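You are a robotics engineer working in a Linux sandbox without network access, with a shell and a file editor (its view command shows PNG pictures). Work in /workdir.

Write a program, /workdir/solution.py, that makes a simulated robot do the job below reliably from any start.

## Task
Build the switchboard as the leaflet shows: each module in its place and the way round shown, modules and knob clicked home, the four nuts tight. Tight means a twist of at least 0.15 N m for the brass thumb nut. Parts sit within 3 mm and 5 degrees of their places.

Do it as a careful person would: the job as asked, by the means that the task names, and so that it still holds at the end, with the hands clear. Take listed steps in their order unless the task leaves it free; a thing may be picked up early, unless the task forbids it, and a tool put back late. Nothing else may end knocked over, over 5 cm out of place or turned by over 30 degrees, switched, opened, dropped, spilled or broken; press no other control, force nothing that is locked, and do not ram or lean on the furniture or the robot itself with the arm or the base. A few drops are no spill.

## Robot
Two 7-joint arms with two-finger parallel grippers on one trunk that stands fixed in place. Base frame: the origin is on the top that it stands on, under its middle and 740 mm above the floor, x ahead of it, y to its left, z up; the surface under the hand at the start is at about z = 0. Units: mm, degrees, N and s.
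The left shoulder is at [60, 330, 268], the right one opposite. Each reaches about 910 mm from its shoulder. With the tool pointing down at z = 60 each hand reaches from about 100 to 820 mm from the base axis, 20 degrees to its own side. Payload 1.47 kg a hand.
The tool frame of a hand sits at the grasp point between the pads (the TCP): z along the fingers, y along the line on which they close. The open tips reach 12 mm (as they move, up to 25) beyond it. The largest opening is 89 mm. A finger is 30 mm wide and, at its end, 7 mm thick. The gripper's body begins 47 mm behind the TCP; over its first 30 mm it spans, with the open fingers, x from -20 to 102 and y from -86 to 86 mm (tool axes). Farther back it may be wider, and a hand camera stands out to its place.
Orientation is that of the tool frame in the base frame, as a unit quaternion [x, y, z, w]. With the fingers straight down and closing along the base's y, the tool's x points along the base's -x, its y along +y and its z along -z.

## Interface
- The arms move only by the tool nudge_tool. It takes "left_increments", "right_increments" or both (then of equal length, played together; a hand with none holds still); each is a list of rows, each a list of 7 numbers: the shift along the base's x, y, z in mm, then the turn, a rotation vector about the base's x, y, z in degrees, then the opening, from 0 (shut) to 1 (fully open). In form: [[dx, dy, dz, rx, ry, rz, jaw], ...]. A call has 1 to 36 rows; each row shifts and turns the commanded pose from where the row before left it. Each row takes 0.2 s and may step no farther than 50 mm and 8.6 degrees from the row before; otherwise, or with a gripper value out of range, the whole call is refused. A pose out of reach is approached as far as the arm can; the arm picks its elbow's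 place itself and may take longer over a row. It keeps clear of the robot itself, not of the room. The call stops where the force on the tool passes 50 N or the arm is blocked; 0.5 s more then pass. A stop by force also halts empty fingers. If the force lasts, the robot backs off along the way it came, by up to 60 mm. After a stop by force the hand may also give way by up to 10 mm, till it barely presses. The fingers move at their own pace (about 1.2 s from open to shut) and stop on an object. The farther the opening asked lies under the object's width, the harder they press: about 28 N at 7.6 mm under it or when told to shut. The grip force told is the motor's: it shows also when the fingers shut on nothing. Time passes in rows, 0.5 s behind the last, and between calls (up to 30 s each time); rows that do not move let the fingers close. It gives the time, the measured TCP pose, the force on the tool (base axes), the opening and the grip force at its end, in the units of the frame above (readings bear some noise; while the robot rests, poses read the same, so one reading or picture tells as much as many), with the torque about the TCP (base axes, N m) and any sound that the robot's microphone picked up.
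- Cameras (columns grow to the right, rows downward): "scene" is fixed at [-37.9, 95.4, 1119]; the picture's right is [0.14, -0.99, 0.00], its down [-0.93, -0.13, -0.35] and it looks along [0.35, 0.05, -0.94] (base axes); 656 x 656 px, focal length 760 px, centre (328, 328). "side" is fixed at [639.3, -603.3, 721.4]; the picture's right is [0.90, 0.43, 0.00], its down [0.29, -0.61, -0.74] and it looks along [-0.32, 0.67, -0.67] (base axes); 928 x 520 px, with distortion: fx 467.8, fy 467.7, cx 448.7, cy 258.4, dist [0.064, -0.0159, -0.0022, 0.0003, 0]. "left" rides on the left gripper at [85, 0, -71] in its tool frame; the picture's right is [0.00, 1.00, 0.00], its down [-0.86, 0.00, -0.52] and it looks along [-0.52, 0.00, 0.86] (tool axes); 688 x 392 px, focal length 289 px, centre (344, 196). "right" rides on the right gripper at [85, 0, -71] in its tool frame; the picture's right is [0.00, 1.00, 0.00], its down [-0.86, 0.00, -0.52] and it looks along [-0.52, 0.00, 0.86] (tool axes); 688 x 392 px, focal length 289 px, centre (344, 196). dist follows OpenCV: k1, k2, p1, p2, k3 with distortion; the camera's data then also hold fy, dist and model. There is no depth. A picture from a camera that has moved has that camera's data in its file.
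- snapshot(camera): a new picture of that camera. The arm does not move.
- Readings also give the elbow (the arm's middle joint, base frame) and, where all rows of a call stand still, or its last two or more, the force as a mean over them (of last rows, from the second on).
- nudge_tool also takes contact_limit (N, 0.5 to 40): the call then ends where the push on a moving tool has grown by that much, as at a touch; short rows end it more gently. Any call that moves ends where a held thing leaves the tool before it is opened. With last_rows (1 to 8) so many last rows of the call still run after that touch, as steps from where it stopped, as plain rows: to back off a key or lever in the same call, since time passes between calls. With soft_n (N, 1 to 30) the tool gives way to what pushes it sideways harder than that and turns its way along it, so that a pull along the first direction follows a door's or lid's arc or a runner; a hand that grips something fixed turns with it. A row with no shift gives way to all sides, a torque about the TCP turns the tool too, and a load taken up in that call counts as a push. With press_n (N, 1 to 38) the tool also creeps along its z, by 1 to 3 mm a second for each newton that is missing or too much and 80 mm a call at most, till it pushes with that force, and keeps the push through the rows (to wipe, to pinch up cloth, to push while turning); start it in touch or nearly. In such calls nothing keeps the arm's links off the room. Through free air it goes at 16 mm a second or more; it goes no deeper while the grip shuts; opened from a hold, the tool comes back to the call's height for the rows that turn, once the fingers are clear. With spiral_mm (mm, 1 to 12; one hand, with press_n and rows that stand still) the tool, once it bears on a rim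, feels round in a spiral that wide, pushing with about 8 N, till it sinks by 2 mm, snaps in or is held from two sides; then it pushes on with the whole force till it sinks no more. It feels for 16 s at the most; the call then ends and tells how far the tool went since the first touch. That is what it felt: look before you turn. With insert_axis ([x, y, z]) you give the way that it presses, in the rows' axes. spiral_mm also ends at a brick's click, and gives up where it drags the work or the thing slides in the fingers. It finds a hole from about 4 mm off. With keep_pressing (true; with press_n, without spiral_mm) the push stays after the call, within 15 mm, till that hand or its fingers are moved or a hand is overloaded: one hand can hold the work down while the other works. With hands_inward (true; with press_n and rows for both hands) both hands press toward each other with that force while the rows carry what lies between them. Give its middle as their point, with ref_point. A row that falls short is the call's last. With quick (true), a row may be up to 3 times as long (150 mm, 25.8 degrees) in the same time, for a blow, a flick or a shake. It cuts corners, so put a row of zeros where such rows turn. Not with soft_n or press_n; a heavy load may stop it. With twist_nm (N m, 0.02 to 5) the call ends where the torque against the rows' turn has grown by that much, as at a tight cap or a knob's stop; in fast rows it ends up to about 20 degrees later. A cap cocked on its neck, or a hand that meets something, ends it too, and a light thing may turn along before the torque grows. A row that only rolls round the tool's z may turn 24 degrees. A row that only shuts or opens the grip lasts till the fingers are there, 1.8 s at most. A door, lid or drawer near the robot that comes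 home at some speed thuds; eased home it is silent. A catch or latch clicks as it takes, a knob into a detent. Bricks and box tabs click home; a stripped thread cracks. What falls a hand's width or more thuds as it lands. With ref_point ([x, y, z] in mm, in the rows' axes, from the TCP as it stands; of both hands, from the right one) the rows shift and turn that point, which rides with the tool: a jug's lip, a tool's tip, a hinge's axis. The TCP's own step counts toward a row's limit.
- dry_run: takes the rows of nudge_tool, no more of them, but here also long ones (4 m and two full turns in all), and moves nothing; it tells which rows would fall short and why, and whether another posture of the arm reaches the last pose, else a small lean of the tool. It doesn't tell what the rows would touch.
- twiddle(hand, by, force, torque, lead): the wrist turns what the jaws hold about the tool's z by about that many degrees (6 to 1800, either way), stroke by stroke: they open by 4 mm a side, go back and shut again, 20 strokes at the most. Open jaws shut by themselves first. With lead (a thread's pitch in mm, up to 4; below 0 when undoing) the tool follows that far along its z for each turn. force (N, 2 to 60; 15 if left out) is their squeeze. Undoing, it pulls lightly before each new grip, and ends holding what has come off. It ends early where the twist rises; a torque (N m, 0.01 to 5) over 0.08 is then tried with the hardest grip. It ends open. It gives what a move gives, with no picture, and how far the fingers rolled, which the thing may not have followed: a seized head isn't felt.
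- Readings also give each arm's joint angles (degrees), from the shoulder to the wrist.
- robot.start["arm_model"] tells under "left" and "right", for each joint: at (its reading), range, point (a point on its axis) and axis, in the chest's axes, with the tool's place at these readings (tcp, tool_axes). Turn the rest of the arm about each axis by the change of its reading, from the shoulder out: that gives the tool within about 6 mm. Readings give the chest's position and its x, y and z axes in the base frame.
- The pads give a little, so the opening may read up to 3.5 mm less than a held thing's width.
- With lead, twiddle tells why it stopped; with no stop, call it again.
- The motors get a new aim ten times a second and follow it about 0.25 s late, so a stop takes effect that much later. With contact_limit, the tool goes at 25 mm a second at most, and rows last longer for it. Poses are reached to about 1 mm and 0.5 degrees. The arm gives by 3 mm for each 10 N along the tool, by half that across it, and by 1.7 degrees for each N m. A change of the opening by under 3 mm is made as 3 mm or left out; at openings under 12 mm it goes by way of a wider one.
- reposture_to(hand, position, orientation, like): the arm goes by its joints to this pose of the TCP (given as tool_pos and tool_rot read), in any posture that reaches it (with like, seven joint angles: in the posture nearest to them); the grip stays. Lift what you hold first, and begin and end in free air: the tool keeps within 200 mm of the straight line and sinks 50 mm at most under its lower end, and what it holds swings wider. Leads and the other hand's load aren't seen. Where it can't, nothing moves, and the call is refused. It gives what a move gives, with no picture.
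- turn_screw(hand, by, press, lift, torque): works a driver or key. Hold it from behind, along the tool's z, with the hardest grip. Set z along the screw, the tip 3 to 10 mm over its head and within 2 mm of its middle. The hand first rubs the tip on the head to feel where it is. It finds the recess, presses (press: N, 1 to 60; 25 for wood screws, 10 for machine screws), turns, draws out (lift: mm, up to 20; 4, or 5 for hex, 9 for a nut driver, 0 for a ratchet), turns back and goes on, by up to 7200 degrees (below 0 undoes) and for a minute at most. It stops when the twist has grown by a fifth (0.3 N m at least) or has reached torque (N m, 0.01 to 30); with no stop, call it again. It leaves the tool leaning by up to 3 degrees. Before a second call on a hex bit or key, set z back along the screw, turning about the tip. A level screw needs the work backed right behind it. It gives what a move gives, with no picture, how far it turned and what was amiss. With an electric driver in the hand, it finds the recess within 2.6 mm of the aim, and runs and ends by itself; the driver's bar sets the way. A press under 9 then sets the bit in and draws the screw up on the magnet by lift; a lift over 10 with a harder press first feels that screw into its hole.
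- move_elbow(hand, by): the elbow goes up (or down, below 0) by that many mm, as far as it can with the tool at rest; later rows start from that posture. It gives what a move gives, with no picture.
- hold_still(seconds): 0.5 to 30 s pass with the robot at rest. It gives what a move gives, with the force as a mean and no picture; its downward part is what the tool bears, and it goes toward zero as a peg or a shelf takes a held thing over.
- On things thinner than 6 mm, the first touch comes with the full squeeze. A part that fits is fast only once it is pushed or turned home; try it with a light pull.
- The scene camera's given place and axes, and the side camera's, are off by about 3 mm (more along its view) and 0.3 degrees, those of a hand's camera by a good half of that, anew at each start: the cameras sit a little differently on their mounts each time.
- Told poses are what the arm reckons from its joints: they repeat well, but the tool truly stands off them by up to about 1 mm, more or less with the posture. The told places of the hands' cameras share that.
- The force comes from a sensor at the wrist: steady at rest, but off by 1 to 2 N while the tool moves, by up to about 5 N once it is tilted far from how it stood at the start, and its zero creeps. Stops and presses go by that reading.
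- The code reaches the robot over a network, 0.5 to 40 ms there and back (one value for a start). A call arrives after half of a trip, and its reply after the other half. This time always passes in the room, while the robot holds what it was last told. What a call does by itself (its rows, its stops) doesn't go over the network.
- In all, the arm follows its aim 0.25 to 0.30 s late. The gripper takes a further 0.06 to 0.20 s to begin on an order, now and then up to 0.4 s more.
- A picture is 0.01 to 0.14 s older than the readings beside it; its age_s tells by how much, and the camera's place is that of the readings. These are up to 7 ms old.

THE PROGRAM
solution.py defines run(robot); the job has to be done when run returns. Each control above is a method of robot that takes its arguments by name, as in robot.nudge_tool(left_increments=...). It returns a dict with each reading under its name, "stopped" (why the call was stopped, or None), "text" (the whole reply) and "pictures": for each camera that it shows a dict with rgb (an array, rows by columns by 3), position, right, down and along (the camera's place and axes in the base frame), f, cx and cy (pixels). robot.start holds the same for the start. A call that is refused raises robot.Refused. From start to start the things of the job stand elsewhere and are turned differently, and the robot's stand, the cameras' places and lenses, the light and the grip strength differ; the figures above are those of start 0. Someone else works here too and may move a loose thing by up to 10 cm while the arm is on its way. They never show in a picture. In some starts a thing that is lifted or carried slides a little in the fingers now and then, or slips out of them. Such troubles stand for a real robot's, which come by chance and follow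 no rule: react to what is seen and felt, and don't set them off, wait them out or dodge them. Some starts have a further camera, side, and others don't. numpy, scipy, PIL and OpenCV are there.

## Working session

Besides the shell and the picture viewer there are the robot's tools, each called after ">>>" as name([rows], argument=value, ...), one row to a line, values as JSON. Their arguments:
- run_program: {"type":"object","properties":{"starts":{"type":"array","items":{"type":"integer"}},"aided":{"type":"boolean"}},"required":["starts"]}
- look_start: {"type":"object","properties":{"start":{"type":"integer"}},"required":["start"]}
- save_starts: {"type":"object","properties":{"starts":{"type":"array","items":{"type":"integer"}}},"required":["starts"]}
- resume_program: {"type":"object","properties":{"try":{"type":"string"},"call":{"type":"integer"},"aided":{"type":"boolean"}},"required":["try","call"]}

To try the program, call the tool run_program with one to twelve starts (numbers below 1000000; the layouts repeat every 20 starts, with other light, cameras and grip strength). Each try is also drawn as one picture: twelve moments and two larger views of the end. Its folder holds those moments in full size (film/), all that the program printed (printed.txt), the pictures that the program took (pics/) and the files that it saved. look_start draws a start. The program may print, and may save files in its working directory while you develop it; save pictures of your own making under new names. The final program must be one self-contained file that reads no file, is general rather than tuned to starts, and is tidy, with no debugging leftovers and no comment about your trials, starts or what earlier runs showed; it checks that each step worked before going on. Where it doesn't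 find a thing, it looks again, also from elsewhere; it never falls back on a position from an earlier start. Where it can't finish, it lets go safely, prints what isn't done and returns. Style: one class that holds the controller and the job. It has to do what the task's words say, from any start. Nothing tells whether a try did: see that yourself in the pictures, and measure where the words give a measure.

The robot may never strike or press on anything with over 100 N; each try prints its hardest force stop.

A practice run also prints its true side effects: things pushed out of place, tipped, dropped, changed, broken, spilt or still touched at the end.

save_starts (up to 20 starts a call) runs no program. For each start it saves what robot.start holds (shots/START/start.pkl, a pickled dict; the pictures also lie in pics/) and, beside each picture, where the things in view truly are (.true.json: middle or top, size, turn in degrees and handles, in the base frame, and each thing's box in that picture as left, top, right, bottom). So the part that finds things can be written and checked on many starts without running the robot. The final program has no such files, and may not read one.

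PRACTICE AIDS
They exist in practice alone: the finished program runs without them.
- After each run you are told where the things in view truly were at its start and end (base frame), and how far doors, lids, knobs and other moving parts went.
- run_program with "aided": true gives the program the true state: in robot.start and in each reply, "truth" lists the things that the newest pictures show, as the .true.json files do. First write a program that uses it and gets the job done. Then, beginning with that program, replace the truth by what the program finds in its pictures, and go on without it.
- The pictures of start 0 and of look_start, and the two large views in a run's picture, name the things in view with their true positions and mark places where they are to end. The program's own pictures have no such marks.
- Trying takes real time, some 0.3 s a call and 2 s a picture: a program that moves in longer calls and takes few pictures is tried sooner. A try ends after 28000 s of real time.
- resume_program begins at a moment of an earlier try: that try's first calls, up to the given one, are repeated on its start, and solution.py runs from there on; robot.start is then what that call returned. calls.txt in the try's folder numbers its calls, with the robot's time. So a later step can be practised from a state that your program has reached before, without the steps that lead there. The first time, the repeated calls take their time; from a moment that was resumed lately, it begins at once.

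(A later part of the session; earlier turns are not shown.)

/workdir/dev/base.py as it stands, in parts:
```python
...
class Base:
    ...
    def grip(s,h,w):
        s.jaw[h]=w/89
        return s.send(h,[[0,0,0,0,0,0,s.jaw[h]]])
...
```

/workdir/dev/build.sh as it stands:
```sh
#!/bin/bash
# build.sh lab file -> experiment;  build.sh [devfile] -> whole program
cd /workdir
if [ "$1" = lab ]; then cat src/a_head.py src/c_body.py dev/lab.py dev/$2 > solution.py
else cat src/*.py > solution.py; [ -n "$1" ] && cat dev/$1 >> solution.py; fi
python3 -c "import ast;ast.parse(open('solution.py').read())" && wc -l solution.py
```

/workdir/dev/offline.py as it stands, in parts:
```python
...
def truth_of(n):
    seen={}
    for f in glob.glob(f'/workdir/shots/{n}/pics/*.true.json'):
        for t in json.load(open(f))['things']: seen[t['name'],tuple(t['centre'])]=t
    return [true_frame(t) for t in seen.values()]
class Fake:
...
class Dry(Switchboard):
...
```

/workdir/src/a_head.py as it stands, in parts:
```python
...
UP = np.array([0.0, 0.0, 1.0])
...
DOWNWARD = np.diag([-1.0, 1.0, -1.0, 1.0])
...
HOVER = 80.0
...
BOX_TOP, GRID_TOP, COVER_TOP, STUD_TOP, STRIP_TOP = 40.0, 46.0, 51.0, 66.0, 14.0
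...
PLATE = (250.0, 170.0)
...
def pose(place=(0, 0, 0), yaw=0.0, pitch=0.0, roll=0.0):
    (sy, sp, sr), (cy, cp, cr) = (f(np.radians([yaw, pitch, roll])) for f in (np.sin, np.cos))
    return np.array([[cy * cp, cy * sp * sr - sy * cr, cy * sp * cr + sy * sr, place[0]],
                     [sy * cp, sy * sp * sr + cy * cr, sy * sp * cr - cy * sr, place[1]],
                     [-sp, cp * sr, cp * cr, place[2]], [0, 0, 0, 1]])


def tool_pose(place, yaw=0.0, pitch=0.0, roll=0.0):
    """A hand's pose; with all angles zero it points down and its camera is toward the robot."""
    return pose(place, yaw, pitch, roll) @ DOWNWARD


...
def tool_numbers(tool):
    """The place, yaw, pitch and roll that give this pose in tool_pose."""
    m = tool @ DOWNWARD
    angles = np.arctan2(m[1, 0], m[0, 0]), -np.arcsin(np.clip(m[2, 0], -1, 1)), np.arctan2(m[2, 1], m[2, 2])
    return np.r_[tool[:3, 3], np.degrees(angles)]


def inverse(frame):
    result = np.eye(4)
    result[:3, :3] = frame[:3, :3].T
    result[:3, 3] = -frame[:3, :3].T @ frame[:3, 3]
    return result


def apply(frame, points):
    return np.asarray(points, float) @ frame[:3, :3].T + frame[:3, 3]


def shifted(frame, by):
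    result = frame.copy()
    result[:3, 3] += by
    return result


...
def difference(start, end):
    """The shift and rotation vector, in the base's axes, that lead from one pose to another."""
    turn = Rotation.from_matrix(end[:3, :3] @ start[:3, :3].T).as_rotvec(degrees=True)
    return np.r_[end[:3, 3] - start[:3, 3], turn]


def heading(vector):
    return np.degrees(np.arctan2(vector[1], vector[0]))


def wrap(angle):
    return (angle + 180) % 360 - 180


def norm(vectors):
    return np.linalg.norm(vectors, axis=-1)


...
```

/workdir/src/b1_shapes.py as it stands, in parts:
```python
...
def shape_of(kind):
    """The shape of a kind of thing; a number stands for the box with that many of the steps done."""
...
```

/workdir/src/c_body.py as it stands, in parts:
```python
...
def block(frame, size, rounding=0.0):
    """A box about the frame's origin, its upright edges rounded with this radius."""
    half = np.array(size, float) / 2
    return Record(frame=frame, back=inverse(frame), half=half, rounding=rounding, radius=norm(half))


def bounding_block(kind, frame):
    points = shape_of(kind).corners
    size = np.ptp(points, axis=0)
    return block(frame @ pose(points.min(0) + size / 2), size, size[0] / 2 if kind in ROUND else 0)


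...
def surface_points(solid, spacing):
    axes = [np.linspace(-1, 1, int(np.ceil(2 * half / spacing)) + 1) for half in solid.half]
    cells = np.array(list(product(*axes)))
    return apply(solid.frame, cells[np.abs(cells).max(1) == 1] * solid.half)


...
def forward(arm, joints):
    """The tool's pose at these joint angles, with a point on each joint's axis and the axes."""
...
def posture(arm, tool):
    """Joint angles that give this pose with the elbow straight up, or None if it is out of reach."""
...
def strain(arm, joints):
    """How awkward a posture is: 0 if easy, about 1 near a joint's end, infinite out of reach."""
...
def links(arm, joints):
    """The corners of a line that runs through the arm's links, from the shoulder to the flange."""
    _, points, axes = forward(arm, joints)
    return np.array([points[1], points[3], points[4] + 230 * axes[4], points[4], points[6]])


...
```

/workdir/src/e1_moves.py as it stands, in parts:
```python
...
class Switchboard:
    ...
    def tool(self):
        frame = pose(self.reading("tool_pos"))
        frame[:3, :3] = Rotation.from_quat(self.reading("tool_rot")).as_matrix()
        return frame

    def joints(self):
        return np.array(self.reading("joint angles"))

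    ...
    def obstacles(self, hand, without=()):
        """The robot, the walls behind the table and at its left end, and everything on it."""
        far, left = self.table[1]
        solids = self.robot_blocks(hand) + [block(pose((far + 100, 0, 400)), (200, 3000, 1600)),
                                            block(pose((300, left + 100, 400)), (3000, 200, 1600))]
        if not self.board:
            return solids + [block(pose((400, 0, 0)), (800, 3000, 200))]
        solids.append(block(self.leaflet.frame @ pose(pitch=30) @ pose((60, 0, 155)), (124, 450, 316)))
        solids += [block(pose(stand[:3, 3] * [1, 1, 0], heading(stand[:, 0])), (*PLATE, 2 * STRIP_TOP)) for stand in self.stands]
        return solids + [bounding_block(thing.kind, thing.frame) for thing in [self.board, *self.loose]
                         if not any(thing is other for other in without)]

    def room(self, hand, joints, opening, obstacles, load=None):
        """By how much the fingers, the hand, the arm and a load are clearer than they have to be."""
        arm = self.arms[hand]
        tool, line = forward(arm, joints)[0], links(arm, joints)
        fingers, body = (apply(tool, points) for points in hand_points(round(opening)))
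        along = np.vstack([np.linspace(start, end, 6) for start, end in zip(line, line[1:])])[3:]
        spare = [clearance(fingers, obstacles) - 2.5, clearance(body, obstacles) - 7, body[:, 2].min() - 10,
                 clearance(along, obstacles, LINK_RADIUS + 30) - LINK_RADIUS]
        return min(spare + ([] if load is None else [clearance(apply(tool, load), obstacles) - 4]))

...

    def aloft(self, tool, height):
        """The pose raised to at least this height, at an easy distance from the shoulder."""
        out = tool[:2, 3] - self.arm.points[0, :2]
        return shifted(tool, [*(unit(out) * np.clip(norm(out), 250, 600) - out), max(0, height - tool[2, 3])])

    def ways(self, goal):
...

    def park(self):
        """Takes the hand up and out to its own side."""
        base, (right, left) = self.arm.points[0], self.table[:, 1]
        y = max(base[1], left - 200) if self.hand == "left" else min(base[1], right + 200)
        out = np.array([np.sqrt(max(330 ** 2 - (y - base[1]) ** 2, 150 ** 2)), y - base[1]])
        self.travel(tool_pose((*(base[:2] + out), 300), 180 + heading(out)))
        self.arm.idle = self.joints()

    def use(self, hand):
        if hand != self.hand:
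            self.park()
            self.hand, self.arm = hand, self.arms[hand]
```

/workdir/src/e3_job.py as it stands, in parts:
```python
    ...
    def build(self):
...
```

```bash
cd /workdir; cat src/b2_edges.py src/b3_colours.py
```

```text
# ---------------------------------------------------------------- fitting shapes to edges in pictures

def make_view(picture, mount):
    told = pose(picture["position"])
    told[:3, :3] = Rotation.from_matrix(np.c_[picture["right"], picture["down"], picture["along"]]).as_matrix()
    rgb = cv2.GaussianBlur(picture["rgb"].astype(np.float32), (0, 0), 0.7)
    usable = np.pad(np.ones(np.subtract(rgb.shape[:2], 6), np.uint8), 3)
    return Record(camera=told @ mount, focal=picture["f"], rgb=rgb, usable=usable,
                  centre=np.array([picture["cx"], picture["cy"]]) - 0.5)


def project(view, points):
    """The pixels of points that are given in the camera's own frame."""
    return points[..., :2] / points[..., 2:].clip(1) * view.focal + view.centre


def pixel_index(view, pixels):
    """Rows and columns for looking pixels up; those outside the picture land on its unusable border."""
    rows, columns = view.usable.shape
    return (pixels[..., 1] + 0.5).clip(0, rows - 1).astype(int), (pixels[..., 0] + 0.5).clip(0, columns - 1).astype(int)


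def silhouette(view, points, margin):
    """The mask of the convex body with these corners, widened by so many pixels."""
    points, mask = apply(inverse(view.camera), points), np.zeros_like(view.usable)
    ahead, behind = points[points[:, 2] >= 15], points[points[:, 2] < 15, None]
    if len(ahead):
        cuts = ahead + (behind - ahead) * (ahead[:, 2:] - 15) / (ahead[:, 2:] - behind[..., 2:])
        hull = cv2.convexHull(project(view, np.vstack([ahead, *cuts])).round().astype(np.int32))
        cv2.fillConvexPoly(mask, hull, 1)
        cv2.polylines(mask, [hull], True, 1, 2 * margin + 1)
    return mask > 0


def covered(view, kind, frame, margin):
    """The mask of what a thing hides; a plate's openings stay free."""
    mask = silhouette(view, apply(frame, shape_of(kind).corners), margin)
    for outline in openings_of(kind):
        below, above = (silhouette(view, apply(frame, ring(outline, height)), 0) for height in (0, 6))
        mask &= cv2.erode(np.uint8(below & above), np.ones((2 * margin + 1,) * 2, np.uint8)) == 0
    return mask


def in_sight(shape, points, eye):
    """Which of the points on a shape aren't hidden from the eye by the shape itself."""
    rays, clear = unit(eye - points), np.ones(len(points), bool)
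    for planes in shape.solids:
        gap, rate = -(points @ planes[:, :3].T + planes[:, 3] + 0.05), rays @ planes[:, :3].T + 1e-9
        enter, leave = np.where(rate < 0, gap / rate, 0.1).max(1), np.where(rate > 0, gap / rate, 1e9).min(1)
        clear &= enter.clip(0.1) >= leave
    return clear


def seen_edges(view, shape, frame):
    """The visible edge points of a shape at this pose in the camera's frame, their pixels and normals."""
    eye, edges = inverse(frame)[:3, 3], shape.edges
    first, second = (((eye - edges[:, :3]) * edges[:, i:i + 3]).sum(1) > 0 for i in (6, 9))
    pixels = project(view, apply(frame, edges[:, :3]))
    keep = np.where(edges[:, 12] > 0, first != second, first | second) & (view.usable[pixel_index(view, pixels)] > 0)
    keep[keep] = in_sight(shape, edges[keep, :3], eye)
    edges, pixels = edges[keep], pixels[keep]
    along = unit(project(view, apply(frame, edges[:, :3] + 0.1 * edges[:, 3:6])) - pixels)
    return edges[:, :3], pixels, along[:, ::-1] * [1, -1]


def edge_profiles(view, pixels, normals, reach):
    """How sharply the picture changes across each edge point, in quarter pixels from -reach to reach."""
    offsets = np.arange(-4 * reach - 3, 4 * reach + 4)[:, None] / 4
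    colours = 0
    for aside in (-1, 0, 1):
        at = ((pixels + aside * normals[:, ::-1] * [1, -1])[:, None] + offsets * normals[:, None]).astype(np.float32)
        colours = colours + cv2.remap(view.rgb, at[..., 0], at[..., 1], cv2.INTER_CUBIC, borderMode=cv2.BORDER_REPLICATE) / 3
    return norm(colours[:, 6:] - colours[:, :-6]) / np.sqrt(4 * colours[:, 3:-3].mean(2).clip(8) + 50)


def measure_edges(views, shape, placing, values, spread, reach):
    """Edge profiles in all views, and how far each edge point moves across itself with each value."""
    profiles, rates = [np.zeros((0, 8 * reach + 1))], [np.zeros((0, len(values)))]
    for view in views:
        points, pixels, normals = seen_edges(view, shape, placing(view, values))
        if len(points):
            profiles.append(edge_profiles(view, pixels, normals, reach))
            moves = [project(view, apply(placing(view, values + step), points)) - pixels for step in np.diag(spread) / 100]
            rates.append((np.array(moves) * normals).sum(2).T * 100)
    return np.vstack(profiles), np.vstack(rates)


def best_shift(profiles, rates):
    """The change of the values, within one spread each, that lays most edge points on edges."""
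    random, best = np.random.default_rng(0), np.zeros((1, rates.shape[1]))
    strength, rows = np.tanh(profiles / 3), np.arange(len(profiles))
    for width in (1, 0.35, 0.15):
        tries = np.vstack([best, (best + random.uniform(-width, width, (900 // len(best), *best.shape)).clip(-1, 1)).reshape(-1, best.shape[1])])
        columns = (4 * tries @ rates.T + profiles.shape[1] / 2).clip(0, profiles.shape[1] - 1).astype(int)
        best = tries[np.argsort(-strength[rows, columns].mean(1))[:12]]
    return best[0]


def align(views, shape, placing, spread, search=True):
    """Fits the values of placing(view, values), which gives the shape's pose in a view's camera frame.

    Returns them with the share of the visible edge points that lie on an edge.
    """
    values, spread = np.zeros(len(spread)), np.array(spread, float)
    if search:
        profiles, rates = measure_edges(views, shape, placing, values, spread, 16)
        values += best_shift(profiles, rates) * spread if len(rates) else 0
    for reach in (3, 2, 2):
        profiles, rates = measure_edges(views, shape, placing, values, spread, reach)
        if len(rates) < 12:
            return values, 0.0
        offsets, rows = np.arange(1 - 4 * reach, 4 * reach) / 4, np.arange(len(rates))
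        before, middle, after = profiles[:, :-2], profiles[:, 1:-1], profiles[:, 2:]
        peaks = ((middle >= before) & (middle > after)) * middle
        i = (np.sqrt(peaks) * np.exp(-(offsets / reach) ** 2)).argmax(1)
        found = offsets[i] + ((before - after) / (before - 2 * middle + after).clip(None, -1e-6))[rows, i].clip(-1, 1) / 8
        trust, step = np.tanh(peaks[rows, i]) ** 2, np.zeros(len(values))
        for _ in range(5):
            weights = trust / (1 + ((found - rates @ step) / (0.25 * reach)) ** 2)
            step = np.linalg.solve((rates.T * weights) @ rates + np.eye(len(values)), (rates.T * weights) @ found - values / spread)
        values += step * spread
    return values, float(np.mean(trust * np.exp(-((found - rates @ step) / 0.9) ** 2)))


def slid(frame, values):
    """The pose shifted over the table and turned about the upright."""
    return shifted(turned(frame, values[2], frame[:3, 3]), [values[0], values[1], 0])


def fit_on_table(views, shape, frame, spread):
    values, quality = align(views, shape, lambda view, v: inverse(view.camera) @ slid(frame, v), spread)
    return slid(frame, values), quality


def fit_in_hand(view, shape, tool, grip, slack):
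    """A held thing's pose in the tool frame: between the pads it can slide and swing by about slack."""
    def slipped(values):
        return pose(UP * 18) @ small_move(values) @ shifted(grip, UP * -18)

    values, quality = align([view], shape, lambda view, v: inverse(view.camera) @ tool @ slipped(v),
                               (slack, 0.8, slack, 0.6, 1.5 * slack, 0.6))
    return slipped(values), quality


def fit_mount(views, shape, frame):
    """How a hand's camera truly sits on its mount, from views of one thing with the hand turned."""
    values, quality = align(views, shape, lambda view, v: inverse(view.camera @ small_move(v[3:])) @ slid(frame, v),
                               (2, 2, 0.5, 2, 2, 4, 0.25, 0.25, 0.25), search=False)
    return slid(frame, values), small_move(values[3:]), quality


# ---------------------------------------------------------------- finding things by their colours

def colour_features(view):
    return np.log(view.rgb + 4) @ np.float32([[1, -0.5, 1 / 3], [0, 1, 1 / 3], [-1, -0.5, 1 / 3]])


def mat_colour(view):
    """The hue that the mat has in this camera: that of the greenest large part of the picture."""
    hues = colour_features(view)[::3, ::3, :2].reshape(-1, 2)
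    return np.median(hues[hues[:, 1] > np.percentile(hues[:, 1], 93) - 0.05], axis=0)


def weigh_colours(view, hue):
    """Adds where the mat is seen, and for each material how much each pixel speaks for it, from -1 to 1."""
    def spread_out(values):
        small = cv2.resize(values, None, fx=1 / 8, fy=1 / 8, interpolation=cv2.INTER_AREA)
        return cv2.resize(cv2.GaussianBlur(small, (0, 0), 4), values.shape[::-1])

    def like_mat(hues):
        return 1 / (1 + np.square(hues / np.float32([0.11, 0.07])).sum(2) ** 3)

    features = colour_features(view) - np.float32([*hue, 0])
    weights = like_mat(features[..., :2]) * view.usable + np.float32(1e-4)
    features[..., 2] -= spread_out(weights * features[..., 2]) / spread_out(weights)
    dark = 0.5 - np.tanh(5 * (features[..., 2] + 0.95)) / 2
    mat = like_mat(features[..., :2] + features[..., 2:].clip(-0.8, 0) * np.float32([0.09, 0.04])) * (1 - dark)
    view.mat = cv2.morphologyEx((mat > 0.5) * view.usable, cv2.MORPH_OPEN, np.ones((7, 7), np.uint8))
    view.foreign, view.evidence = mat < 0.5, np.empty((len(COLOURS), *mat.shape), np.float32)
    for layer, (material, (mean, spread)) in zip(view.evidence, COLOURS.items()):
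        alike = 1 / (1 + (np.square((features - np.float32(mean)) / np.float32(spread)).sum(2) / 8) ** 2)
        if material == "black":
            alike = np.maximum(alike, dark * (features[..., 1] > -0.25))
        layer[:] = (1 - mat) * (1.2 * alike - 0.2) - mat
    view.open = view.usable.copy()


def on_level(view, pixels, height):
    """Where the rays through these pixels meet a level; rays that don't are taken very far."""
    rays = np.c_[(pixels - view.centre) / view.focal, np.ones(len(pixels))] @ view.camera[:3, :3].T
    return view.camera[:3, 3] + rays * (height - view.camera[2, 3]) / rays[:, 2:].clip(None, -1e-3)


def support(views, faces, frames):
    """For a shape at each of many poses: the summed evidence under its faces, and their pixels in view and in all."""
    result = np.zeros((3, len(frames)))
    for view in views:
        seen = (inverse(view.camera) @ frames).astype(np.float32)
        turn = seen[:, :3, :3].transpose(0, 2, 1)
        points = faces[:, :3].astype(np.float32) @ turn + seen[:, None, :3, 3]
        facing = -(points * (faces[:, 3:6].astype(np.float32) @ turn)).sum(2)
        areas = faces[:, 6] * facing.clip(0) * view.focal ** 2 / points[..., 2].clip(60) ** 3
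        index = pixel_index(view, project(view, points))
        counted = areas * view.open[index]
        result += [(counted * view.evidence[(faces[:, 7].astype(int), *index)]).sum(1), counted.sum(1), areas.sum(1)]
    return result


def placed(rest, places):
    """A rest pose brought to many places on the table, each given as x, y and yaw."""
    frames = np.tile(np.eye(4), (len(places), 1, 1))
    frames[:, :3, :3] = Rotation.from_euler("z", places[:, 2:], degrees=True).as_matrix()
    frames[:, :2, 3] = places[:, :2]
    return frames @ rest


def climb(views, shape, rest, places, steps, keep, samples):
    """Moves each guess toward better support, in ever smaller steps, and keeps the best of them."""
    faces = shape.faces[:samples] * np.r_[np.ones(6), max(1, len(shape.faces) / samples), 1]
    moves = np.vstack([np.zeros(3), np.eye(3), -np.eye(3)]) * steps
    for scale, share in ((1, 1), (1, 1), (1, 0.6), (0.6, 0.6), (0.6, 0.6), (0.4, 0.6), (0.25, 0.6), (0.15, 0)):
        tries = places[:, None] + scale * moves
        scores = support(views, faces, placed(rest, tries.reshape(-1, 3)))[0].reshape(len(places), -1)
        order = np.argsort(-scores.max(1))[:max(keep, int(len(places) * share))]
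        places, best = tries[order, scores[order].argmax(1)], scores[order].max(1)
    return list(zip(best, placed(rest, places)))


def is_usual(kind, frame):
    """Whether the thing stands upright or, being narrow, lies on its side."""
    return frame[2, 2] > 0.9 or (kind in NARROW and abs(frame[2, 0]) > 0.9)


def appraised(views, kind, frame, quality):
    """A thing at this pose, with how well its colours bear it out and how much of it is shown."""
    shape, totals = shape_of(kind), np.zeros(3)
    for view in views:
        eye = apply(inverse(frame), view.camera[:3, 3])
        faces = shape.faces[((eye - shape.faces[:, :3]) * shape.faces[:, 3:6]).sum(1) > 0]
        totals += support([view], faces[in_sight(shape, faces[:, :3], eye)], frame[None])[:, 0]
    return Record(kind=kind, frame=frame, quality=quality, match=totals[0] / (totals[1] + 1),
                  shown=totals[1] / (totals[2] + 1), score=totals[0] * quality * (1 if is_usual(kind, frame) else 0.65),
                  seen_from=min(norm(view.camera[:3, 3] - frame[:3, 3]) for view in views))


def judged(views, kind, frame, spread):
    return appraised(views, kind, *fit_on_table(views, shape_of(kind), frame, spread))


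def is_sound(thing):
    return thing.match > 0.4 and thing.quality > (0.33 if thing.kind in STOCK else 0.25)


def centre(thing):
    return apply(thing.frame, middle_of(thing.kind))


def nearest_like(kind, frame, other):
    """Of the poses in which a thing is just as in this one, the nearest to another."""
    return min((frame @ pose(yaw=turn) for turn in like_turns(kind)), key=lambda like: norm(difference(like, other)))


def best_of(things):
    return max(things, key=lambda thing: thing.score)


def identified(views, thing):
    """The best of all modules that have this one's outline, each tried every way round."""
    thing = judged(views, thing.kind, thing.frame, (3, 3, 6 if thing.kind in STOCK else 1.5))
    if thing.kind not in WIDE + NARROW:
        return thing
    kinds = WIDE if thing.kind in WIDE else NARROW
    turns = range(0, 360, 90 if thing.kind in WIDE and abs(thing.frame[2, 2]) > 0.9 else 180)
    return best_of(judged(views, kind, thing.frame @ pose(yaw=turn), (1, 1, 1.5)) for kind in kinds for turn in turns)


def recognise(views, place, height=0.0):
    """The small part that best explains what the views show at this place."""
    guesses = []
    for kind in STOCK:
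        for rest in rests_of(kind):
            yaws = [0] if kind in ROUND and abs(rest[2, 2]) > 0.9 else range(0, 360, 30)
            places = np.array([[*place[:2], yaw] for yaw in yaws])
            score, frame = climb(views, shape_of(kind), shifted(rest, UP * height), places, (5, 5, 12), 1, 260)[0]
            guesses.append((score * (1 if is_usual(kind, rest) else 0.75), kind, frame))
    things = []
    for _, kind, frame in sorted(guesses, key=lambda guess: -guess[0])[:7]:
        things += [judged(views, kind, turned(frame, turn, apply(frame, middle_of(kind))), (3, 3, 6)) for turn in (0, 180)]
    return identified(views, best_of(things))


def find_large(views, kind, height, xs, ys, yaws):
    """The box, a plate or the leaflet, searched for at all these places and turns."""
    shape, rest, places = shape_of(kind), pose(UP * height), np.array(list(product(xs, ys, yaws)), float)
    coarse = np.concatenate([support(views, shape.faces[:120], placed(rest, some))[0]
                             for some in np.array_split(places, len(places) // 1000 + 1)])
    best = np.argsort(-coarse.reshape(-1, len(yaws)), axis=0)[:3] * len(yaws) + np.arange(len(yaws))
    found = climb(views, shape, rest, places[best.ravel()], (12, 12, 6), 3, 1500)
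    turns = (0,) if kind in (0, "cover", "leaflet") else (0, 180)
    return best_of(judged(views, kind, frame @ pose(yaw=turn), (5, 5, 2)) for _, frame in found for turn in turns)


def blobs(view, farthest):
    """The places on the table of what is in view, not the mat and not yet explained; the largest first."""
    spots = cv2.morphologyEx(view.foreign * view.open, cv2.MORPH_OPEN, np.ones((5, 5), np.uint8))
    _, _, stats, pixels = cv2.connectedComponentsWithStats(spots)
    places = on_level(view, pixels[1:], 12)
    ranges = norm(places - view.camera[:3, 3])
    areas = stats[1:, cv2.CC_STAT_AREA] * (apply(inverse(view.camera), places)[:, 2] / view.focal) ** 3 * view.focal / ranges
    return [places[i] for i in np.argsort(-areas) if areas[i] > 170 and ranges[i] < farthest]
```

View /workdir/start0/pics/000_scene.png

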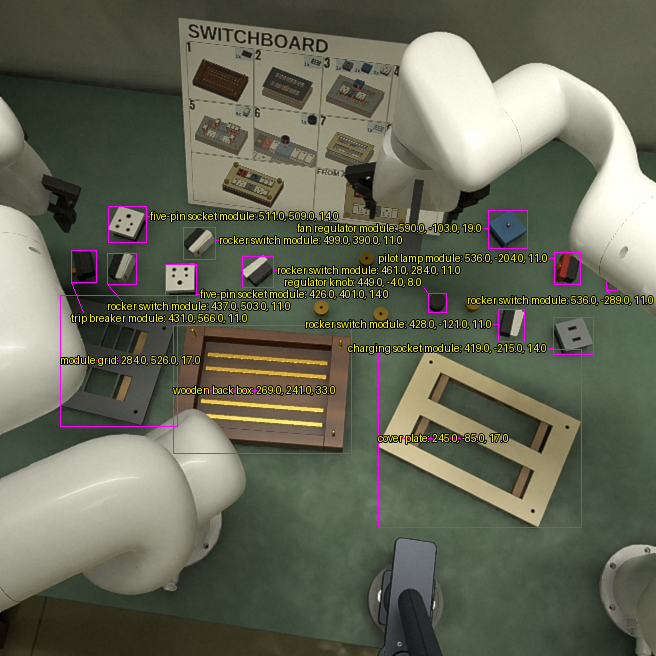

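```bash
cd /workdir; python3 - <<'E'
import re
p='src/e1_moves.py'; s=open(p).read()
old=s[s.index("        solids += [block(pose(stand[:3, 3]"):s.index("    def room(")]
new='''        stands = [stand for stand in self.stands if all(norm(stand[:3, 3] - other.frame[:3, 3]) > 60 for other in without)]
        solids += [block(stand @ pose(UP * -STRIP_TOP), (*PLATE, 2 * STRIP_TOP)) for stand in stands]
        return solids + [bounding_block(thing.kind, thing.frame) for thing in [self.board, *self.loose]
                         if not any(thing is other for other in without)]

'''
s=s.replace(old,new); open(p,'w').write(s)
E
cd dev; export OMP_NUM_THREADS=1 OPENBLAS_NUM_THREADS=1; time python3 offline.py 0 3
```

```text
0 t44 sw88 griL2.5 chaR1.1 fanR1.4 socL1.6 socL1.6 lamL~2.3 lamR1.1 breL~2.9 breR1.1 rocL~2.4 rocR1.1 rocL~2.6 rocR1.1 rocL~2.7 rocR1.1 rocL~2.6 rocR1.1 rocR~2.3 rocR1.0 rocR~2.3 ! rocR~2.3 ! rocR~2.3 ! rocR~2.3 ! rocR~2.3 ! rocR~2.3 ! rocR~2.3 ! rocR~2.3 ! rocR~2.3 ! rocR~2.3 ! rocR~2.3 ! rocR~2.3 ! rocR~2.3 ! rocR~2.3 ! ["Not done: the rocker and the parts after it aren't fitted.", 'Trying again: the right hand found no clear way.']
3 t25 sw11 griR1.2 ! griR1.3 ! griR1.9 ! griR2.0 ! griR2.6 ! griR2.7 ! griR3.3 ! griR3.4 ! griR4.0 ! griR4.1 ! griR4.7 ! griR4.8 ! griR5.4 ! griR5.5 ! ["Not done: the grid and the parts after it aren't fitted.", 'Trying again: the right hand found no clear way.']
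real	0m44.629s
user	1m9.216s
sys	0m0.160s
```

```bash
cd /workdir/dev; cat > dbg.py <<'E'
from offline import *
import traceback
class D(Dry):
    def travel(s,goal):
        try: super().travel(goal)
        except RuntimeError:
            print('hand',s.hand,'held',s.held and s.held.kind,'from',tool_numbers(s.tool()),'to',tool_numbers(goal)); print(s.joints(),posture(s.arm,goal))
            ob=s.obstacles(s.hand)
            load = surface_points(bounding_block(s.held.kind, s.held.grip), 15) if s.held else None
            op=s.held.grasp.width if s.held else s.arm.opening
            for stops in s.ways(goal):
                P=[s.joints()]+[posture(s.arm,t) for t in stops]
                st=[strain(s.arm,q) for q in P]
                if max(st)==np.inf: print(np.array(st)); continue
                R=[]
                for a,b in zip(P,P[1:]):
                    qs=np.linspace(a,b,20); r=[s.room(s.hand,q,op,ob,load) for q in qs]; i=np.argmin(r)
                    j=np.argmin([s.room(s.hand,qs[i],op,[o],load) for o in ob])
                    R.append((round(r[0]),round(min(r)),int(i),int(j),ob[j].frame[:3,3].round(),round(min(forward(s.arm,q)[0][2,3] for q in qs))))
                print(R)
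            sys.exit()
n=int(sys.argv[1]); d=D(Fake(n)); d.n=n; d.seed=0; d.out=[]; d.build()
E
export OMP_NUM_THREADS=1 OPENBLAS_NUM_THREADS=1; python3 dbg.py 3 | cut -c1-260| head -14 & python3 dbg.py 0 > /tmp/o0; wait; cut -c1-260 /tmp/o0 | head -14
```

```text
hand right held None from [ 453.82 -143.64  195.32 -180.     31.07    0.  ] to [266.   250.   115.23 -84.    -0.     0.  ]
[ 27.59 -18.08   0.   151.01 -37.12  23.32  58.89] [ 70.47  34.42   0.    87.98  -0.    57.61 -25.55]
[(30, -58, 16, 8, array([415., 334., 375.]), 115)]
[(30, -75, 15, 8, array([415., 334., 375.]), 150), (-36, -36, 0, 8, array([415., 334., 375.]), 115)]
[(30, 30, 0, 0, array([ 8.,  0., 68.]), 195), (30, -58, 16, 8, array([415., 334., 375.]), 115)]
[(30, 30, 0, 0, array([ 8.,  0., 68.]), 195), (30, -75, 15, 8, array([415., 334., 375.]), 150), (-36, -36, 0, 8, array([415., 334., 375.]), 115)]
[(30, 30, 0, 0, array([ 8.,  0., 68.]), 195), (30, -68, 15, 8, array([415., 334., 375.]), 150), (-29, -30, 3, 8, array([415., 334., 375.]), 115)]
[(30, 30, 0, 0, array([ 8.,  0., 68.]), 195), (30, 30, 0, 0, array([ 8.,  0., 68.]), 150), (30, -61, 15, 8, array([415., 334., 375.]), 150), (-29, -30, 3, 8, array([415., 334., 375.]), 115)]
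[(30, -103, 16, 8, array([415., 334., 375.]), 195), (-39, -39, 0, 8, array([415., 334., 375.]), 115)]
[(30, 30, 0, 0, array([ 8.,  0., 68.]), 195), (30, -59, 16, 8, array([415., 334., 375.]), 115)]
[(30, 30, 0, 0, array([ 8.,  0., 68.]), 195), (30, -103, 16, 8, array([415., 334., 375.]), 200), (-39, -39, 0, 8, array([415., 334., 375.]), 115)]
[(30, 30, 0, 0, array([ 8.,  0., 68.]), 195), (30, -95, 16, 8, array([415., 334., 375.]), 200), (-34, -34, 7, 8, array([415., 334., 375.]), 115)]
[(30, 30, 0, 0, array([ 8.,  0., 68.]), 195), (30, 30, 0, 0, array([ 8.,  0., 68.]), 200), (30, -93, 12, 8, array([415., 334., 375.]), 200), (-34, -34, 7, 8, array([415., 334., 375.]), 115)]
[(30, -108, 15, 8, array([415., 334., 375.]), 195), (-64, -64, 0, 7, array([352., 333., 498.]), 115)]
hand right held rocker from [ 537.74 -276.63  109.73  -98.    -23.     -0.  ] to [ 518.61 -289.    110.72  180.     60.      0.  ]
[ 15.02  17.38   0.   115.58 -24.81  58.97 -51.82] [ 10.79  23.27   0.   161.86  10.28 -65.05   1.06]
[(30, -9, 17, 13, array([245., -85.,   0.]), 37)]
[(30, -9, 18, 13, array([245., -85.,   0.]), 64), (-7, -7, 0, 13, array([245., -85.,   0.]), 111)]
[(30, 30, 0, 0, array([ 8.,  0., 68.]), 110), (30, -8, 17, 13, array([245., -85.,   0.]), 52)]
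[(30, 30, 0, 0, array([ 8.,  0., 68.]), 110), (30, -9, 18, 13, array([245., -85.,   0.]), 83), (-7, -7, 0, 13, array([245., -85.,   0.]), 111)]
[(30, 30, 0, 0, array([ 8.,  0., 68.]), 110), (30, -9, 18, 13, array([245., -85.,   0.]), 83), (-7, -7, 0, 13, array([245., -85.,   0.]), 111)]
[(30, 30, 0, 0, array([ 8.,  0., 68.]), 110), (30, 30, 0, 0, array([ 8.,  0., 68.]), 150), (30, -9, 18, 13, array([245., -85.,   0.]), 116), (-7, -7, 0, 13, array([245., -85.,   0.]), 111)]
[(30, 0, 19, 15, array([245., -85.,  16.]), 92), (0, -12, 8, 13, array([245., -85.,   0.]), 111)]
[(30, 30, 0, 0, array([ 8.,  0., 68.]), 110), (30, -8, 17, 13, array([245., -85.,   0.]), 67)]
[(30, 30, 0, 0, array([ 8.,  0., 68.]), 110), (30, 0, 19, 15, array([245., -85.,  16.]), 144), (0, -12, 8, 13, array([245., -85.,   0.]), 111)]
[(30, 30, 0, 0, array([ 8.,  0., 68.]), 110), (30, 0, 19, 15, array([245., -85.,  16.]), 144), (0, -12, 8, 13, array([245., -85.,   0.]), 111)]
[(30, 30, 0, 0, array([ 8.,  0., 68.]), 110), (30, 30, 0, 0, array([ 8.,  0., 68.]), 200), (30, 0, 19, 15, array([245., -85.,  16.]), 167), (0, -12, 8, 13, array([245., -85.,   0.]), 111)]
[(30, 20, 19, 3, array([  60., -330.,  165.]), 109), (20, -14, 13, 13, array([245., -85.,   0.]), 111)]
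```

```bash
cd /workdir/dev; cat > dbg2.py <<'E'
from offline import *
for n in range(20):
    d=Dry(Fake(n)); print(n,d.table.ravel().round(),[ (k,T[:2,3].round()) for k,T in truth_of(n) if k in('box','grid','cover')])
d=Dry(Fake(0)); a=d.arms['right']
for z in (30,110,150):
    q=posture(a,tool_pose((518,-289,z),180,60)); print(q); print(links(a,q)); 
print(a.points,a.axes)
E
python3 dbg2.py | sed 's/array//g'
```

```text
0 [ 266. -403.  784.  833.] [('box', ([269., 241.])), ('grid', ([284., 526.])), ('cover', ([245., -85.]))]
1 [ 300. -397.  784.  833.] [('box', ([263., 217.])), ('grid', ([246., 484.])), ('cover', ([ 281., -107.]))]
2 [ 190. -403.  786.  839.] [('box', ([254., 228.])), ('grid', ([282., 523.])), ('cover', ([ 184., -112.]))]
3 [ 230. -701.  780.  533.] [('box', ([211., -76.])), ('grid', ([266., 250.])), ('cover', ([ 221., -379.]))]
4 [ 345. -707.  789.  536.] [('box', ([246., -66.])), ('grid', ([283., 216.])), ('cover', ([ 253., -430.]))]
5 [ 285. -403.  787.  835.] [('box', ([279., 240.])), ('grid', ([282., 520.])), ('cover', ([ 271., -124.]))]
6 [ 227. -410.  787.  832.] [('box', ([281., 273.])), ('grid', ([216., 539.])), ('cover', ([ 243., -123.]))]
7 [ 340. -502.  786.  736.] [('box', ([208., 112.])), ('grid', ([249., 432.])), ('cover', ([ 273., -208.]))]
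8 [ 288. -504.  783.  731.] [('box', ([191., 110.])), ('grid', ([248., 458.])), ('cover', ([ 314., -208.]))]
9 [ 316. -603.  782.  630.] [('box', ([230.,  12.])), ('grid', ([274., 348.])), ('cover', ([ 278., -289.]))]
10 [ 225. -505.  781.  732.] [('box', ([195., 115.])), ('grid', ([311., 405.])), ('cover', ([ 266., -220.]))]
11 [ 284. -404.  783.  831.] [('box', ([307., 207.])), ('grid', ([263., 502.])), ('cover', ([282., -85.]))]
12 [ 290. -405.  789.  839.] [('box', ([222., 176.])), ('grid', ([245., 541.])), ('cover', ([ 239., -125.]))]
13 [ 238. -404.  784.  832.] [('box', ([267., 240.])), ('grid', ([214., 530.])), ('cover', ([267., -60.]))]
14 [ 310. -406.  789.  833.] [('box', ([265., 233.])), ('grid', ([295., 515.])), ('cover', ([ 277., -109.]))]
15 [ 304. -405.  783.  834.] [('box', ([218., 157.])), ('grid', ([247., 531.])), ('cover', ([ 247., -122.]))]
16 [ 294. -408.  783.  830.] [('box', ([278., 188.])), ('grid', ([212., 532.])), ('cover', ([ 235., -115.]))]
17 [ 285. -404.  787.  834.] [('box', ([252., 211.])), ('grid', ([250., 533.])), ('cover', ([ 266., -114.]))]
18 [ 258. -405.  781.  831.] [('box', ([238., 245.])), ('grid', ([238., 538.])), ('cover', ([ 278., -126.]))]
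19 [ 268. -708.  785.  532.] [('box', ([ 196., -130.])), ('grid', ([254., 246.])), ('cover', ([ 212., -389.]))]
[ 10.04  45.22  -0.   153.33   8.85 -78.31   3.25]
[[  60.   -329.9   268.  ]
 [ 301.27 -287.25  437.15]
 [ 194.24 -306.16 -130.28]
 [ 266.3  -293.42   87.77]
 [ 388.28 -289.06  104.93]]
[ 10.8   23.46   0.   161.91  10.28 -65.28   1.11]
[[  60.   -329.9   268.  ]
 [ 221.91 -299.07  515.94]
 [ 245.12 -294.6   -61.32]
 [ 266.24 -290.58  167.67]
 [ 388.28 -289.05  184.93]]
[ 11.51  11.67  -0.   164.57  11.97 -56.33  -0.9 ]
[[  60.   -329.9   268.  ]
 [ 168.49 -307.86  544.38]
 [ 280.98 -284.91  -21.85]
 [ 266.23 -287.93  207.66]
 [ 388.28 -289.06  224.92]]
[[  60.  -329.9  268. ]
 [  60.  -329.9  268. ]
 [ 122.9 -276.   549.1]
 [ 158.2 -240.   534.3]
 [ 405.     9.1  515.1]
 [ 405.     9.1  515.1]
 [ 458.1   63.2  417.9]] [[ 0.    0.    1.  ]
 [-0.65  0.76  0.  ]
 [ 0.21  0.18  0.96]
 [-0.71  0.7   0.02]
 [ 0.67  0.69 -0.27]
 [-0.71  0.7  -0.  ]
 [-0.   -0.   -1.  ]]
```

```bash
cd /workdir; python3 - <<'E'
p='src/c_body.py'; s=open(p).read()
s=s.replace("""    return np.array([points[1], points[3], points[4] + 230 * axes[4], points[4], points[6]])""",
"""    bend = points[4] + 0.67 * axes[4] * ((points[3] - points[4]) @ axes[4])
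    return np.array([points[1], points[3], bend, points[4], points[6]])""")
open(p,'w').write(s)
p='src/e1_moves.py'; s=open(p).read()
old=s[s.index("    def park(self):"):s.index("    def use(")]
new='''    def park(self):
        """Takes the hand up and out to its own side."""
        base, (right, left) = self.arm.points[0], self.table[:, 1]
        aside = np.clip(base[1] + 200 * np.sign(base[1]), right, left - 160) - base[1]
        out = np.array([np.sqrt(250 ** 2 - aside ** 2), aside])
        self.travel(tool_pose((*(base[:2] + out), 450), 180 + heading(out)))
        self.arm.idle = self.joints()

'''
s=s.replace(old,new)
old=s[s.index("        arm = self.arms[hand]\n        joints = posture(arm, tool)"):s.index("    def aloft(")]
new='''        arm, cost = self.arms[hand], 0
        for height, wanted in ((0, 0), (HOVER, 10)):
            joints = posture(arm, shifted(tool, UP * height))
            if strain(arm, joints) == np.inf or (room := self.room(hand, joints, opening, obstacles)) < wanted:
                return np.inf
            cost = max(cost, strain(arm, joints) + max(0, 10 - room) / 20)
        return cost + 0.7 * sum(hand == other and norm(difference(tool, known)) < 25 for other, known in self.failures)

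'''
s=s.replace(old,new)
open(p,'w').write(s)
E
cd dev; export OMP_NUM_THREADS=1 OPENBLAS_NUM_THREADS=1; time python3 offline.py | cut -c1-420
```

```text
Still running in the background as job /tmp/bash_jobs.1000/f716d43dc7a0 (pid 3458).
```

```bash
cd /workdir; python3 - <<'E'
import json,glob
f=glob.glob('shots/0/pics/*scene*.true.json')[0]; print(json.dumps(json.load(open(f))['things'][:3]))
E
ls runs/016*/ | head; head -5 runs/016*/calls.txt; ls runs/016*/pics | head -5; cat /tmp/bash_jobs.1000/f716d43dc7a0/stdout
```

```text
[{"name": "wooden back box", "centre": [269.0, 241.0, 33.0], "size": [250.0, 170.0, 66.0], "yaw": -86.0, "tilt": 0, "foot_top_z": [0.0, 66.0], "box": [173, 325, 351, 453]}, {"name": "module grid", "centre": [284.0, 526.0, 17.0], "size": [250.0, 170.0, 6.0], "yaw": -95.0, "tilt": 0, "foot_top_z": [14.0, 20.0], "box": [60, 295, 177, 426]}, {"name": "cover plate", "centre": [245.0, -85.0, 17.0], "size": [250.0, 170.0, 5.0], "yaw": -109.0, "tilt": 0, "foot_top_z": [14.0, 19.0], "box": [378, 349, 581, 527]}]
calls.txt
film
film.png
log.txt
my_nut_tw0.pkl
my_nut_tw0.png
my_nut_tw1.pkl
my_nut_tw1.png
pics
printed.txt
1 3.4 s reposture_to
2 6.1 s reposture_to
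3 6.2 s snapshot
4 7.5 s nudge_tool
5 8.9 s nudge_tool
316_right.json
316_right.png
319_right.json
319_right.png
```

```bash
cd /workdir; cat > dev/spy.py <<'E'


# ======== development only
import pickle, time, traceback, os, json
RESUME = None
STOP_AFTER = None
NAMES={'wooden':0,'module':'grid','cover':'cover','rocker':'rocker','five-pin':'socket','trip':'breaker','fan':'fan','pilot':'lamp','charging':'charger','regulator':'knob'}
LOG=open('log.txt','w')
def F(a,n=1): return ' '.join(f'{v:.{n}f}' for v in np.ravel(a))
def log(*a): print(*a,file=LOG,flush=True)
class Wrap:
    def __init__(s,r): s.r=r; s.n=0; s.start=r.start; s.Refused=r.Refused; s.truth=r.start.get('truth'); s.clock=0
    def __getattr__(s,name):
        def call(**k):
            try: out=getattr(s.r,name)(**k)
            except s.r.Refused as e:
                s.n+=1; log(f'  #{s.n} {name} REFUSED {e}'); raise
            s.n+=1; s.clock=out.get('clock',s.clock)
            if out.get('truth'): s.truth=out['truth']
            if name=='snapshot': log(f'  #{s.n} snapshot'); return out
            h=k.get('hand') or ('left' if 'left_increments' in k else 'right')
            T=pose(out[h+'_tool_pos']); T[:3,:3]=Rotation.from_quat(out[h+'_tool_rot']).as_matrix()
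            opts={a:b for a,b in k.items() if a not in('hand','position','like','orientation') and 'incr' not in a}
            log(f"  #{s.n} {s.clock:.0f}s {name[:5]} {h[0]} {F(tool_numbers(T))} F {F(out[h+'_contact_force'])} T {F(out[h+'_ft_torque'],2)} w {out[h+'_width']} g {out[h+'_gripper_force']}",
                opts or '', out['stopped'] or '', out.get('heard') or '', out.get('fingers rolled') or '')
            return out
        return call
class Spy(Switchboard):
    def err(s,kind,frame):
        tr=s.robot.truth
        if not tr: return ''
        tr=tr['things'] if isinstance(tr,dict) else tr
        k=0 if isinstance(kind,int) else kind
        P=shape_of(k).corners; c=apply(frame,(P.min(0)+P.max(0))/2)
        ts=[t for t in tr if NAMES.get(t['name'].split()[0])==k]
        if not ts: return 'no truth'
        t=min(ts,key=lambda t:norm(np.array(t['centre'])-c))
        return f"err {F(c-t['centre'])} yaw {wrap(heading(frame[:,0])-t['yaw']):.1f} tilt {t['tilt']}"
    def tell(s,t): log(f"    {t.kind} at {F(tool_numbers(t.frame@DOWNWARD))} q {t.quality:.2f} m {getattr(t,'match',0):.2f} from {t.seen_from:.0f} {s.err(t.kind,t.frame)}")
    def survey(s):
        if RESUME:
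            st=pickle.load(open(RESUME,'rb')); vars(s).update(st); s.arm=s.arms[s.hand]; return
        super().survey()
        for t in [s.leaflet,s.board]+s.loose: s.tell(t)
        for h,a in s.arms.items(): log('mount',h,F(difference(np.eye(4),a.mount),2))
        log('table',F(s.table))
    def look(s):
        before={id(t):t.frame for t in s.loose+[s.board]}; old=list(s.loose)
        try: r=super().look()
        finally:
            for t in [s.board]+s.loose:
                if before.get(id(t)) is not t.frame: s.tell(t)
            for t in old:
                if all(t is not o for o in s.loose): log('    gone',t.kind,F(t.frame[:3,3]))
            if s.held: log('    grip',F(difference(inverse(s.held.grasp.tool),s.held.grip)),'part z',F(s.held.grip[:3,3]),s.err(s.held.kind,s.tool()@s.held.grip))
        return r
    def do_step(s,kind,seat):
        if STOP_AFTER is not None and s.board.kind>=STOP_AFTER: raise KeyboardInterrupt
        pickle.dump({k:v for k,v in vars(s).items() if k not in('robot','readings','arm')},open(f'state_{s.robot.n}.pkl','wb'))
        log(f'STEP {s.board.kind} {kind} after call {s.robot.n} cpu {time.process_time():.0f}')
        try: return super().do_step(kind,seat)
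        except Exception as e: log('SETBACK',repr(e)); raise
    def pick(s,m):
        log(f"  move {m.hand} cost {m.cost:.2f} last {m.last} from {F(tool_numbers(m.part.frame@m.grasp.tool),0)} to {F(tool_numbers(m.target@m.grasp.tool),0)}"); super().pick(m)
def run(robot):
    if RESUME:
        st=pickle.load(open('/workdir/shots/0/start.pkl','rb')); s=Spy.__new__(Spy); s.robot=Wrap(robot); s.readings=robot.start
    else: s=Spy(Wrap(robot))
    try: s.build()
    except KeyboardInterrupt: pass
    except Exception: print(traceback.format_exc()[-700:]); log(traceback.format_exc())
    log('END',s.faults,'cpu',time.process_time())
E
cat /tmp/bash_jobs.1000/f716d43dc7a0/stdout
```

```text
(no output)
```

```bash
cat /tmp/bash_jobs.1000/f716d43dc7a0/stdout; ps aux | grep offline | head
```

```text
agent     3728  0.0  0.0   4320  2676 ?        S    04:07   0:00 grep offline
```

```bash
cd /workdir; cat > dev/spy.sh <<'E'
#!/bin/bash
# spy.sh [STOP_AFTER] [resume state file]
cd /workdir; dev/build.sh spy.py
[ -n "$1" ] && sed -i "s/^STOP_AFTER = None/STOP_AFTER = $1/" solution.py
[ -n "$2" ] && sed -i "s#^RESUME = None#RESUME = '$2'#" solution.py
true
E
chmod +x dev/spy.sh; dev/spy.sh 3
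```

```text
1478 solution.py
```

>>> run_program(starts=[0], aided=true)

```text
start 0: the program ran to its end; ended at 189 s after 126 calls; force stops 0; side effects: none; picture: runs/017_start0/film.png
truly, at the start (base frame, mm): wooden back box middle [269.0, 241.0, 33.0], turned -86.0 degrees; module grid middle [284.0, 526.0, 17.0], turned -95.0 degrees; cover plate middle [245.0, -85.0, 17.0], turned -109.0 degrees; rocker switch module middle [437.0, 503.0, 11.0], turned 84.0 degrees; five-pin socket module middle [426.0, 401.0, 14.0], turned 101.0 degrees; trip breaker module middle [431.0, 566.0, 11.0], turned -67.0 degrees; rocker switch module middle [499.0, 390.0, 11.0], turned 60.0 degrees; five-pin socket module middle [511.0, 509.0, 14.0], turned -101.0 degrees; rocker switch module middle [428.0, 643.0, 11.0], turned -146.0 degrees; rocker switch module middle [461.0, 284.0, 11.0], turned -127.0 degrees; fan regulator module middle [590.0, -103.0, 19.0], turned -49.0 degrees; pilot lamp module middle [536.0, -204.0, 11.0], turned -99.0 degrees; rocker switch module middle [428.0, -121.0, 11.0], turned 82.0 degrees; charging socket module middle [419.0, -215.0, 14.0], turned 113.0 degrees; rocker switch module middle [536.0, -289.0, 11.0], turned -98.0 degrees; regulator knob middle [449.0, -4.0, 8.0], turned -150.0 degrees
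truly, at the end (base frame, mm): wooden back box middle [269.0, 241.0, 33.0], turned -86.0 degrees; module grid middle [269.0, 242.0, 43.0], turned 94.0 degrees; cover plate middle [245.0, -85.0, 17.0], turned -109.0 degrees; rocker switch module middle [437.0, 503.0, 11.0], turned 84.0 degrees; five-pin socket module middle [426.0, 401.0, 14.0], turned 101.0 degrees; trip breaker module middle [431.0, 566.0, 11.0], turned -67.0 degrees; rocker switch module middle [499.0, 390.0, 11.0], turned 60.0 degrees; five-pin socket module middle [511.0, 509.0, 14.0], turned -101.0 degrees; rocker switch module middle [428.0, 643.0, 11.0], turned -146.0 degrees; rocker switch module middle [461.0, 284.0, 11.0], turned -127.0 degrees; fan regulator module middle [232.0, 239.0, 47.0], turned 94.0 degrees; pilot lamp module middle [536.0, -204.0, 11.0], turned -99.0 degrees; rocker switch module middle [428.0, -121.0, 11.0], turned 82.0 degrees; charging socket module middle [306.0, 244.0, 42.0], turned -86.0 degrees; rocker switch module middle [536.0, -289.0, 11.0], turned -98.0 degrees; regulator knob middle [449.0, -4.0, 8.0], turned -150.0 degrees
```

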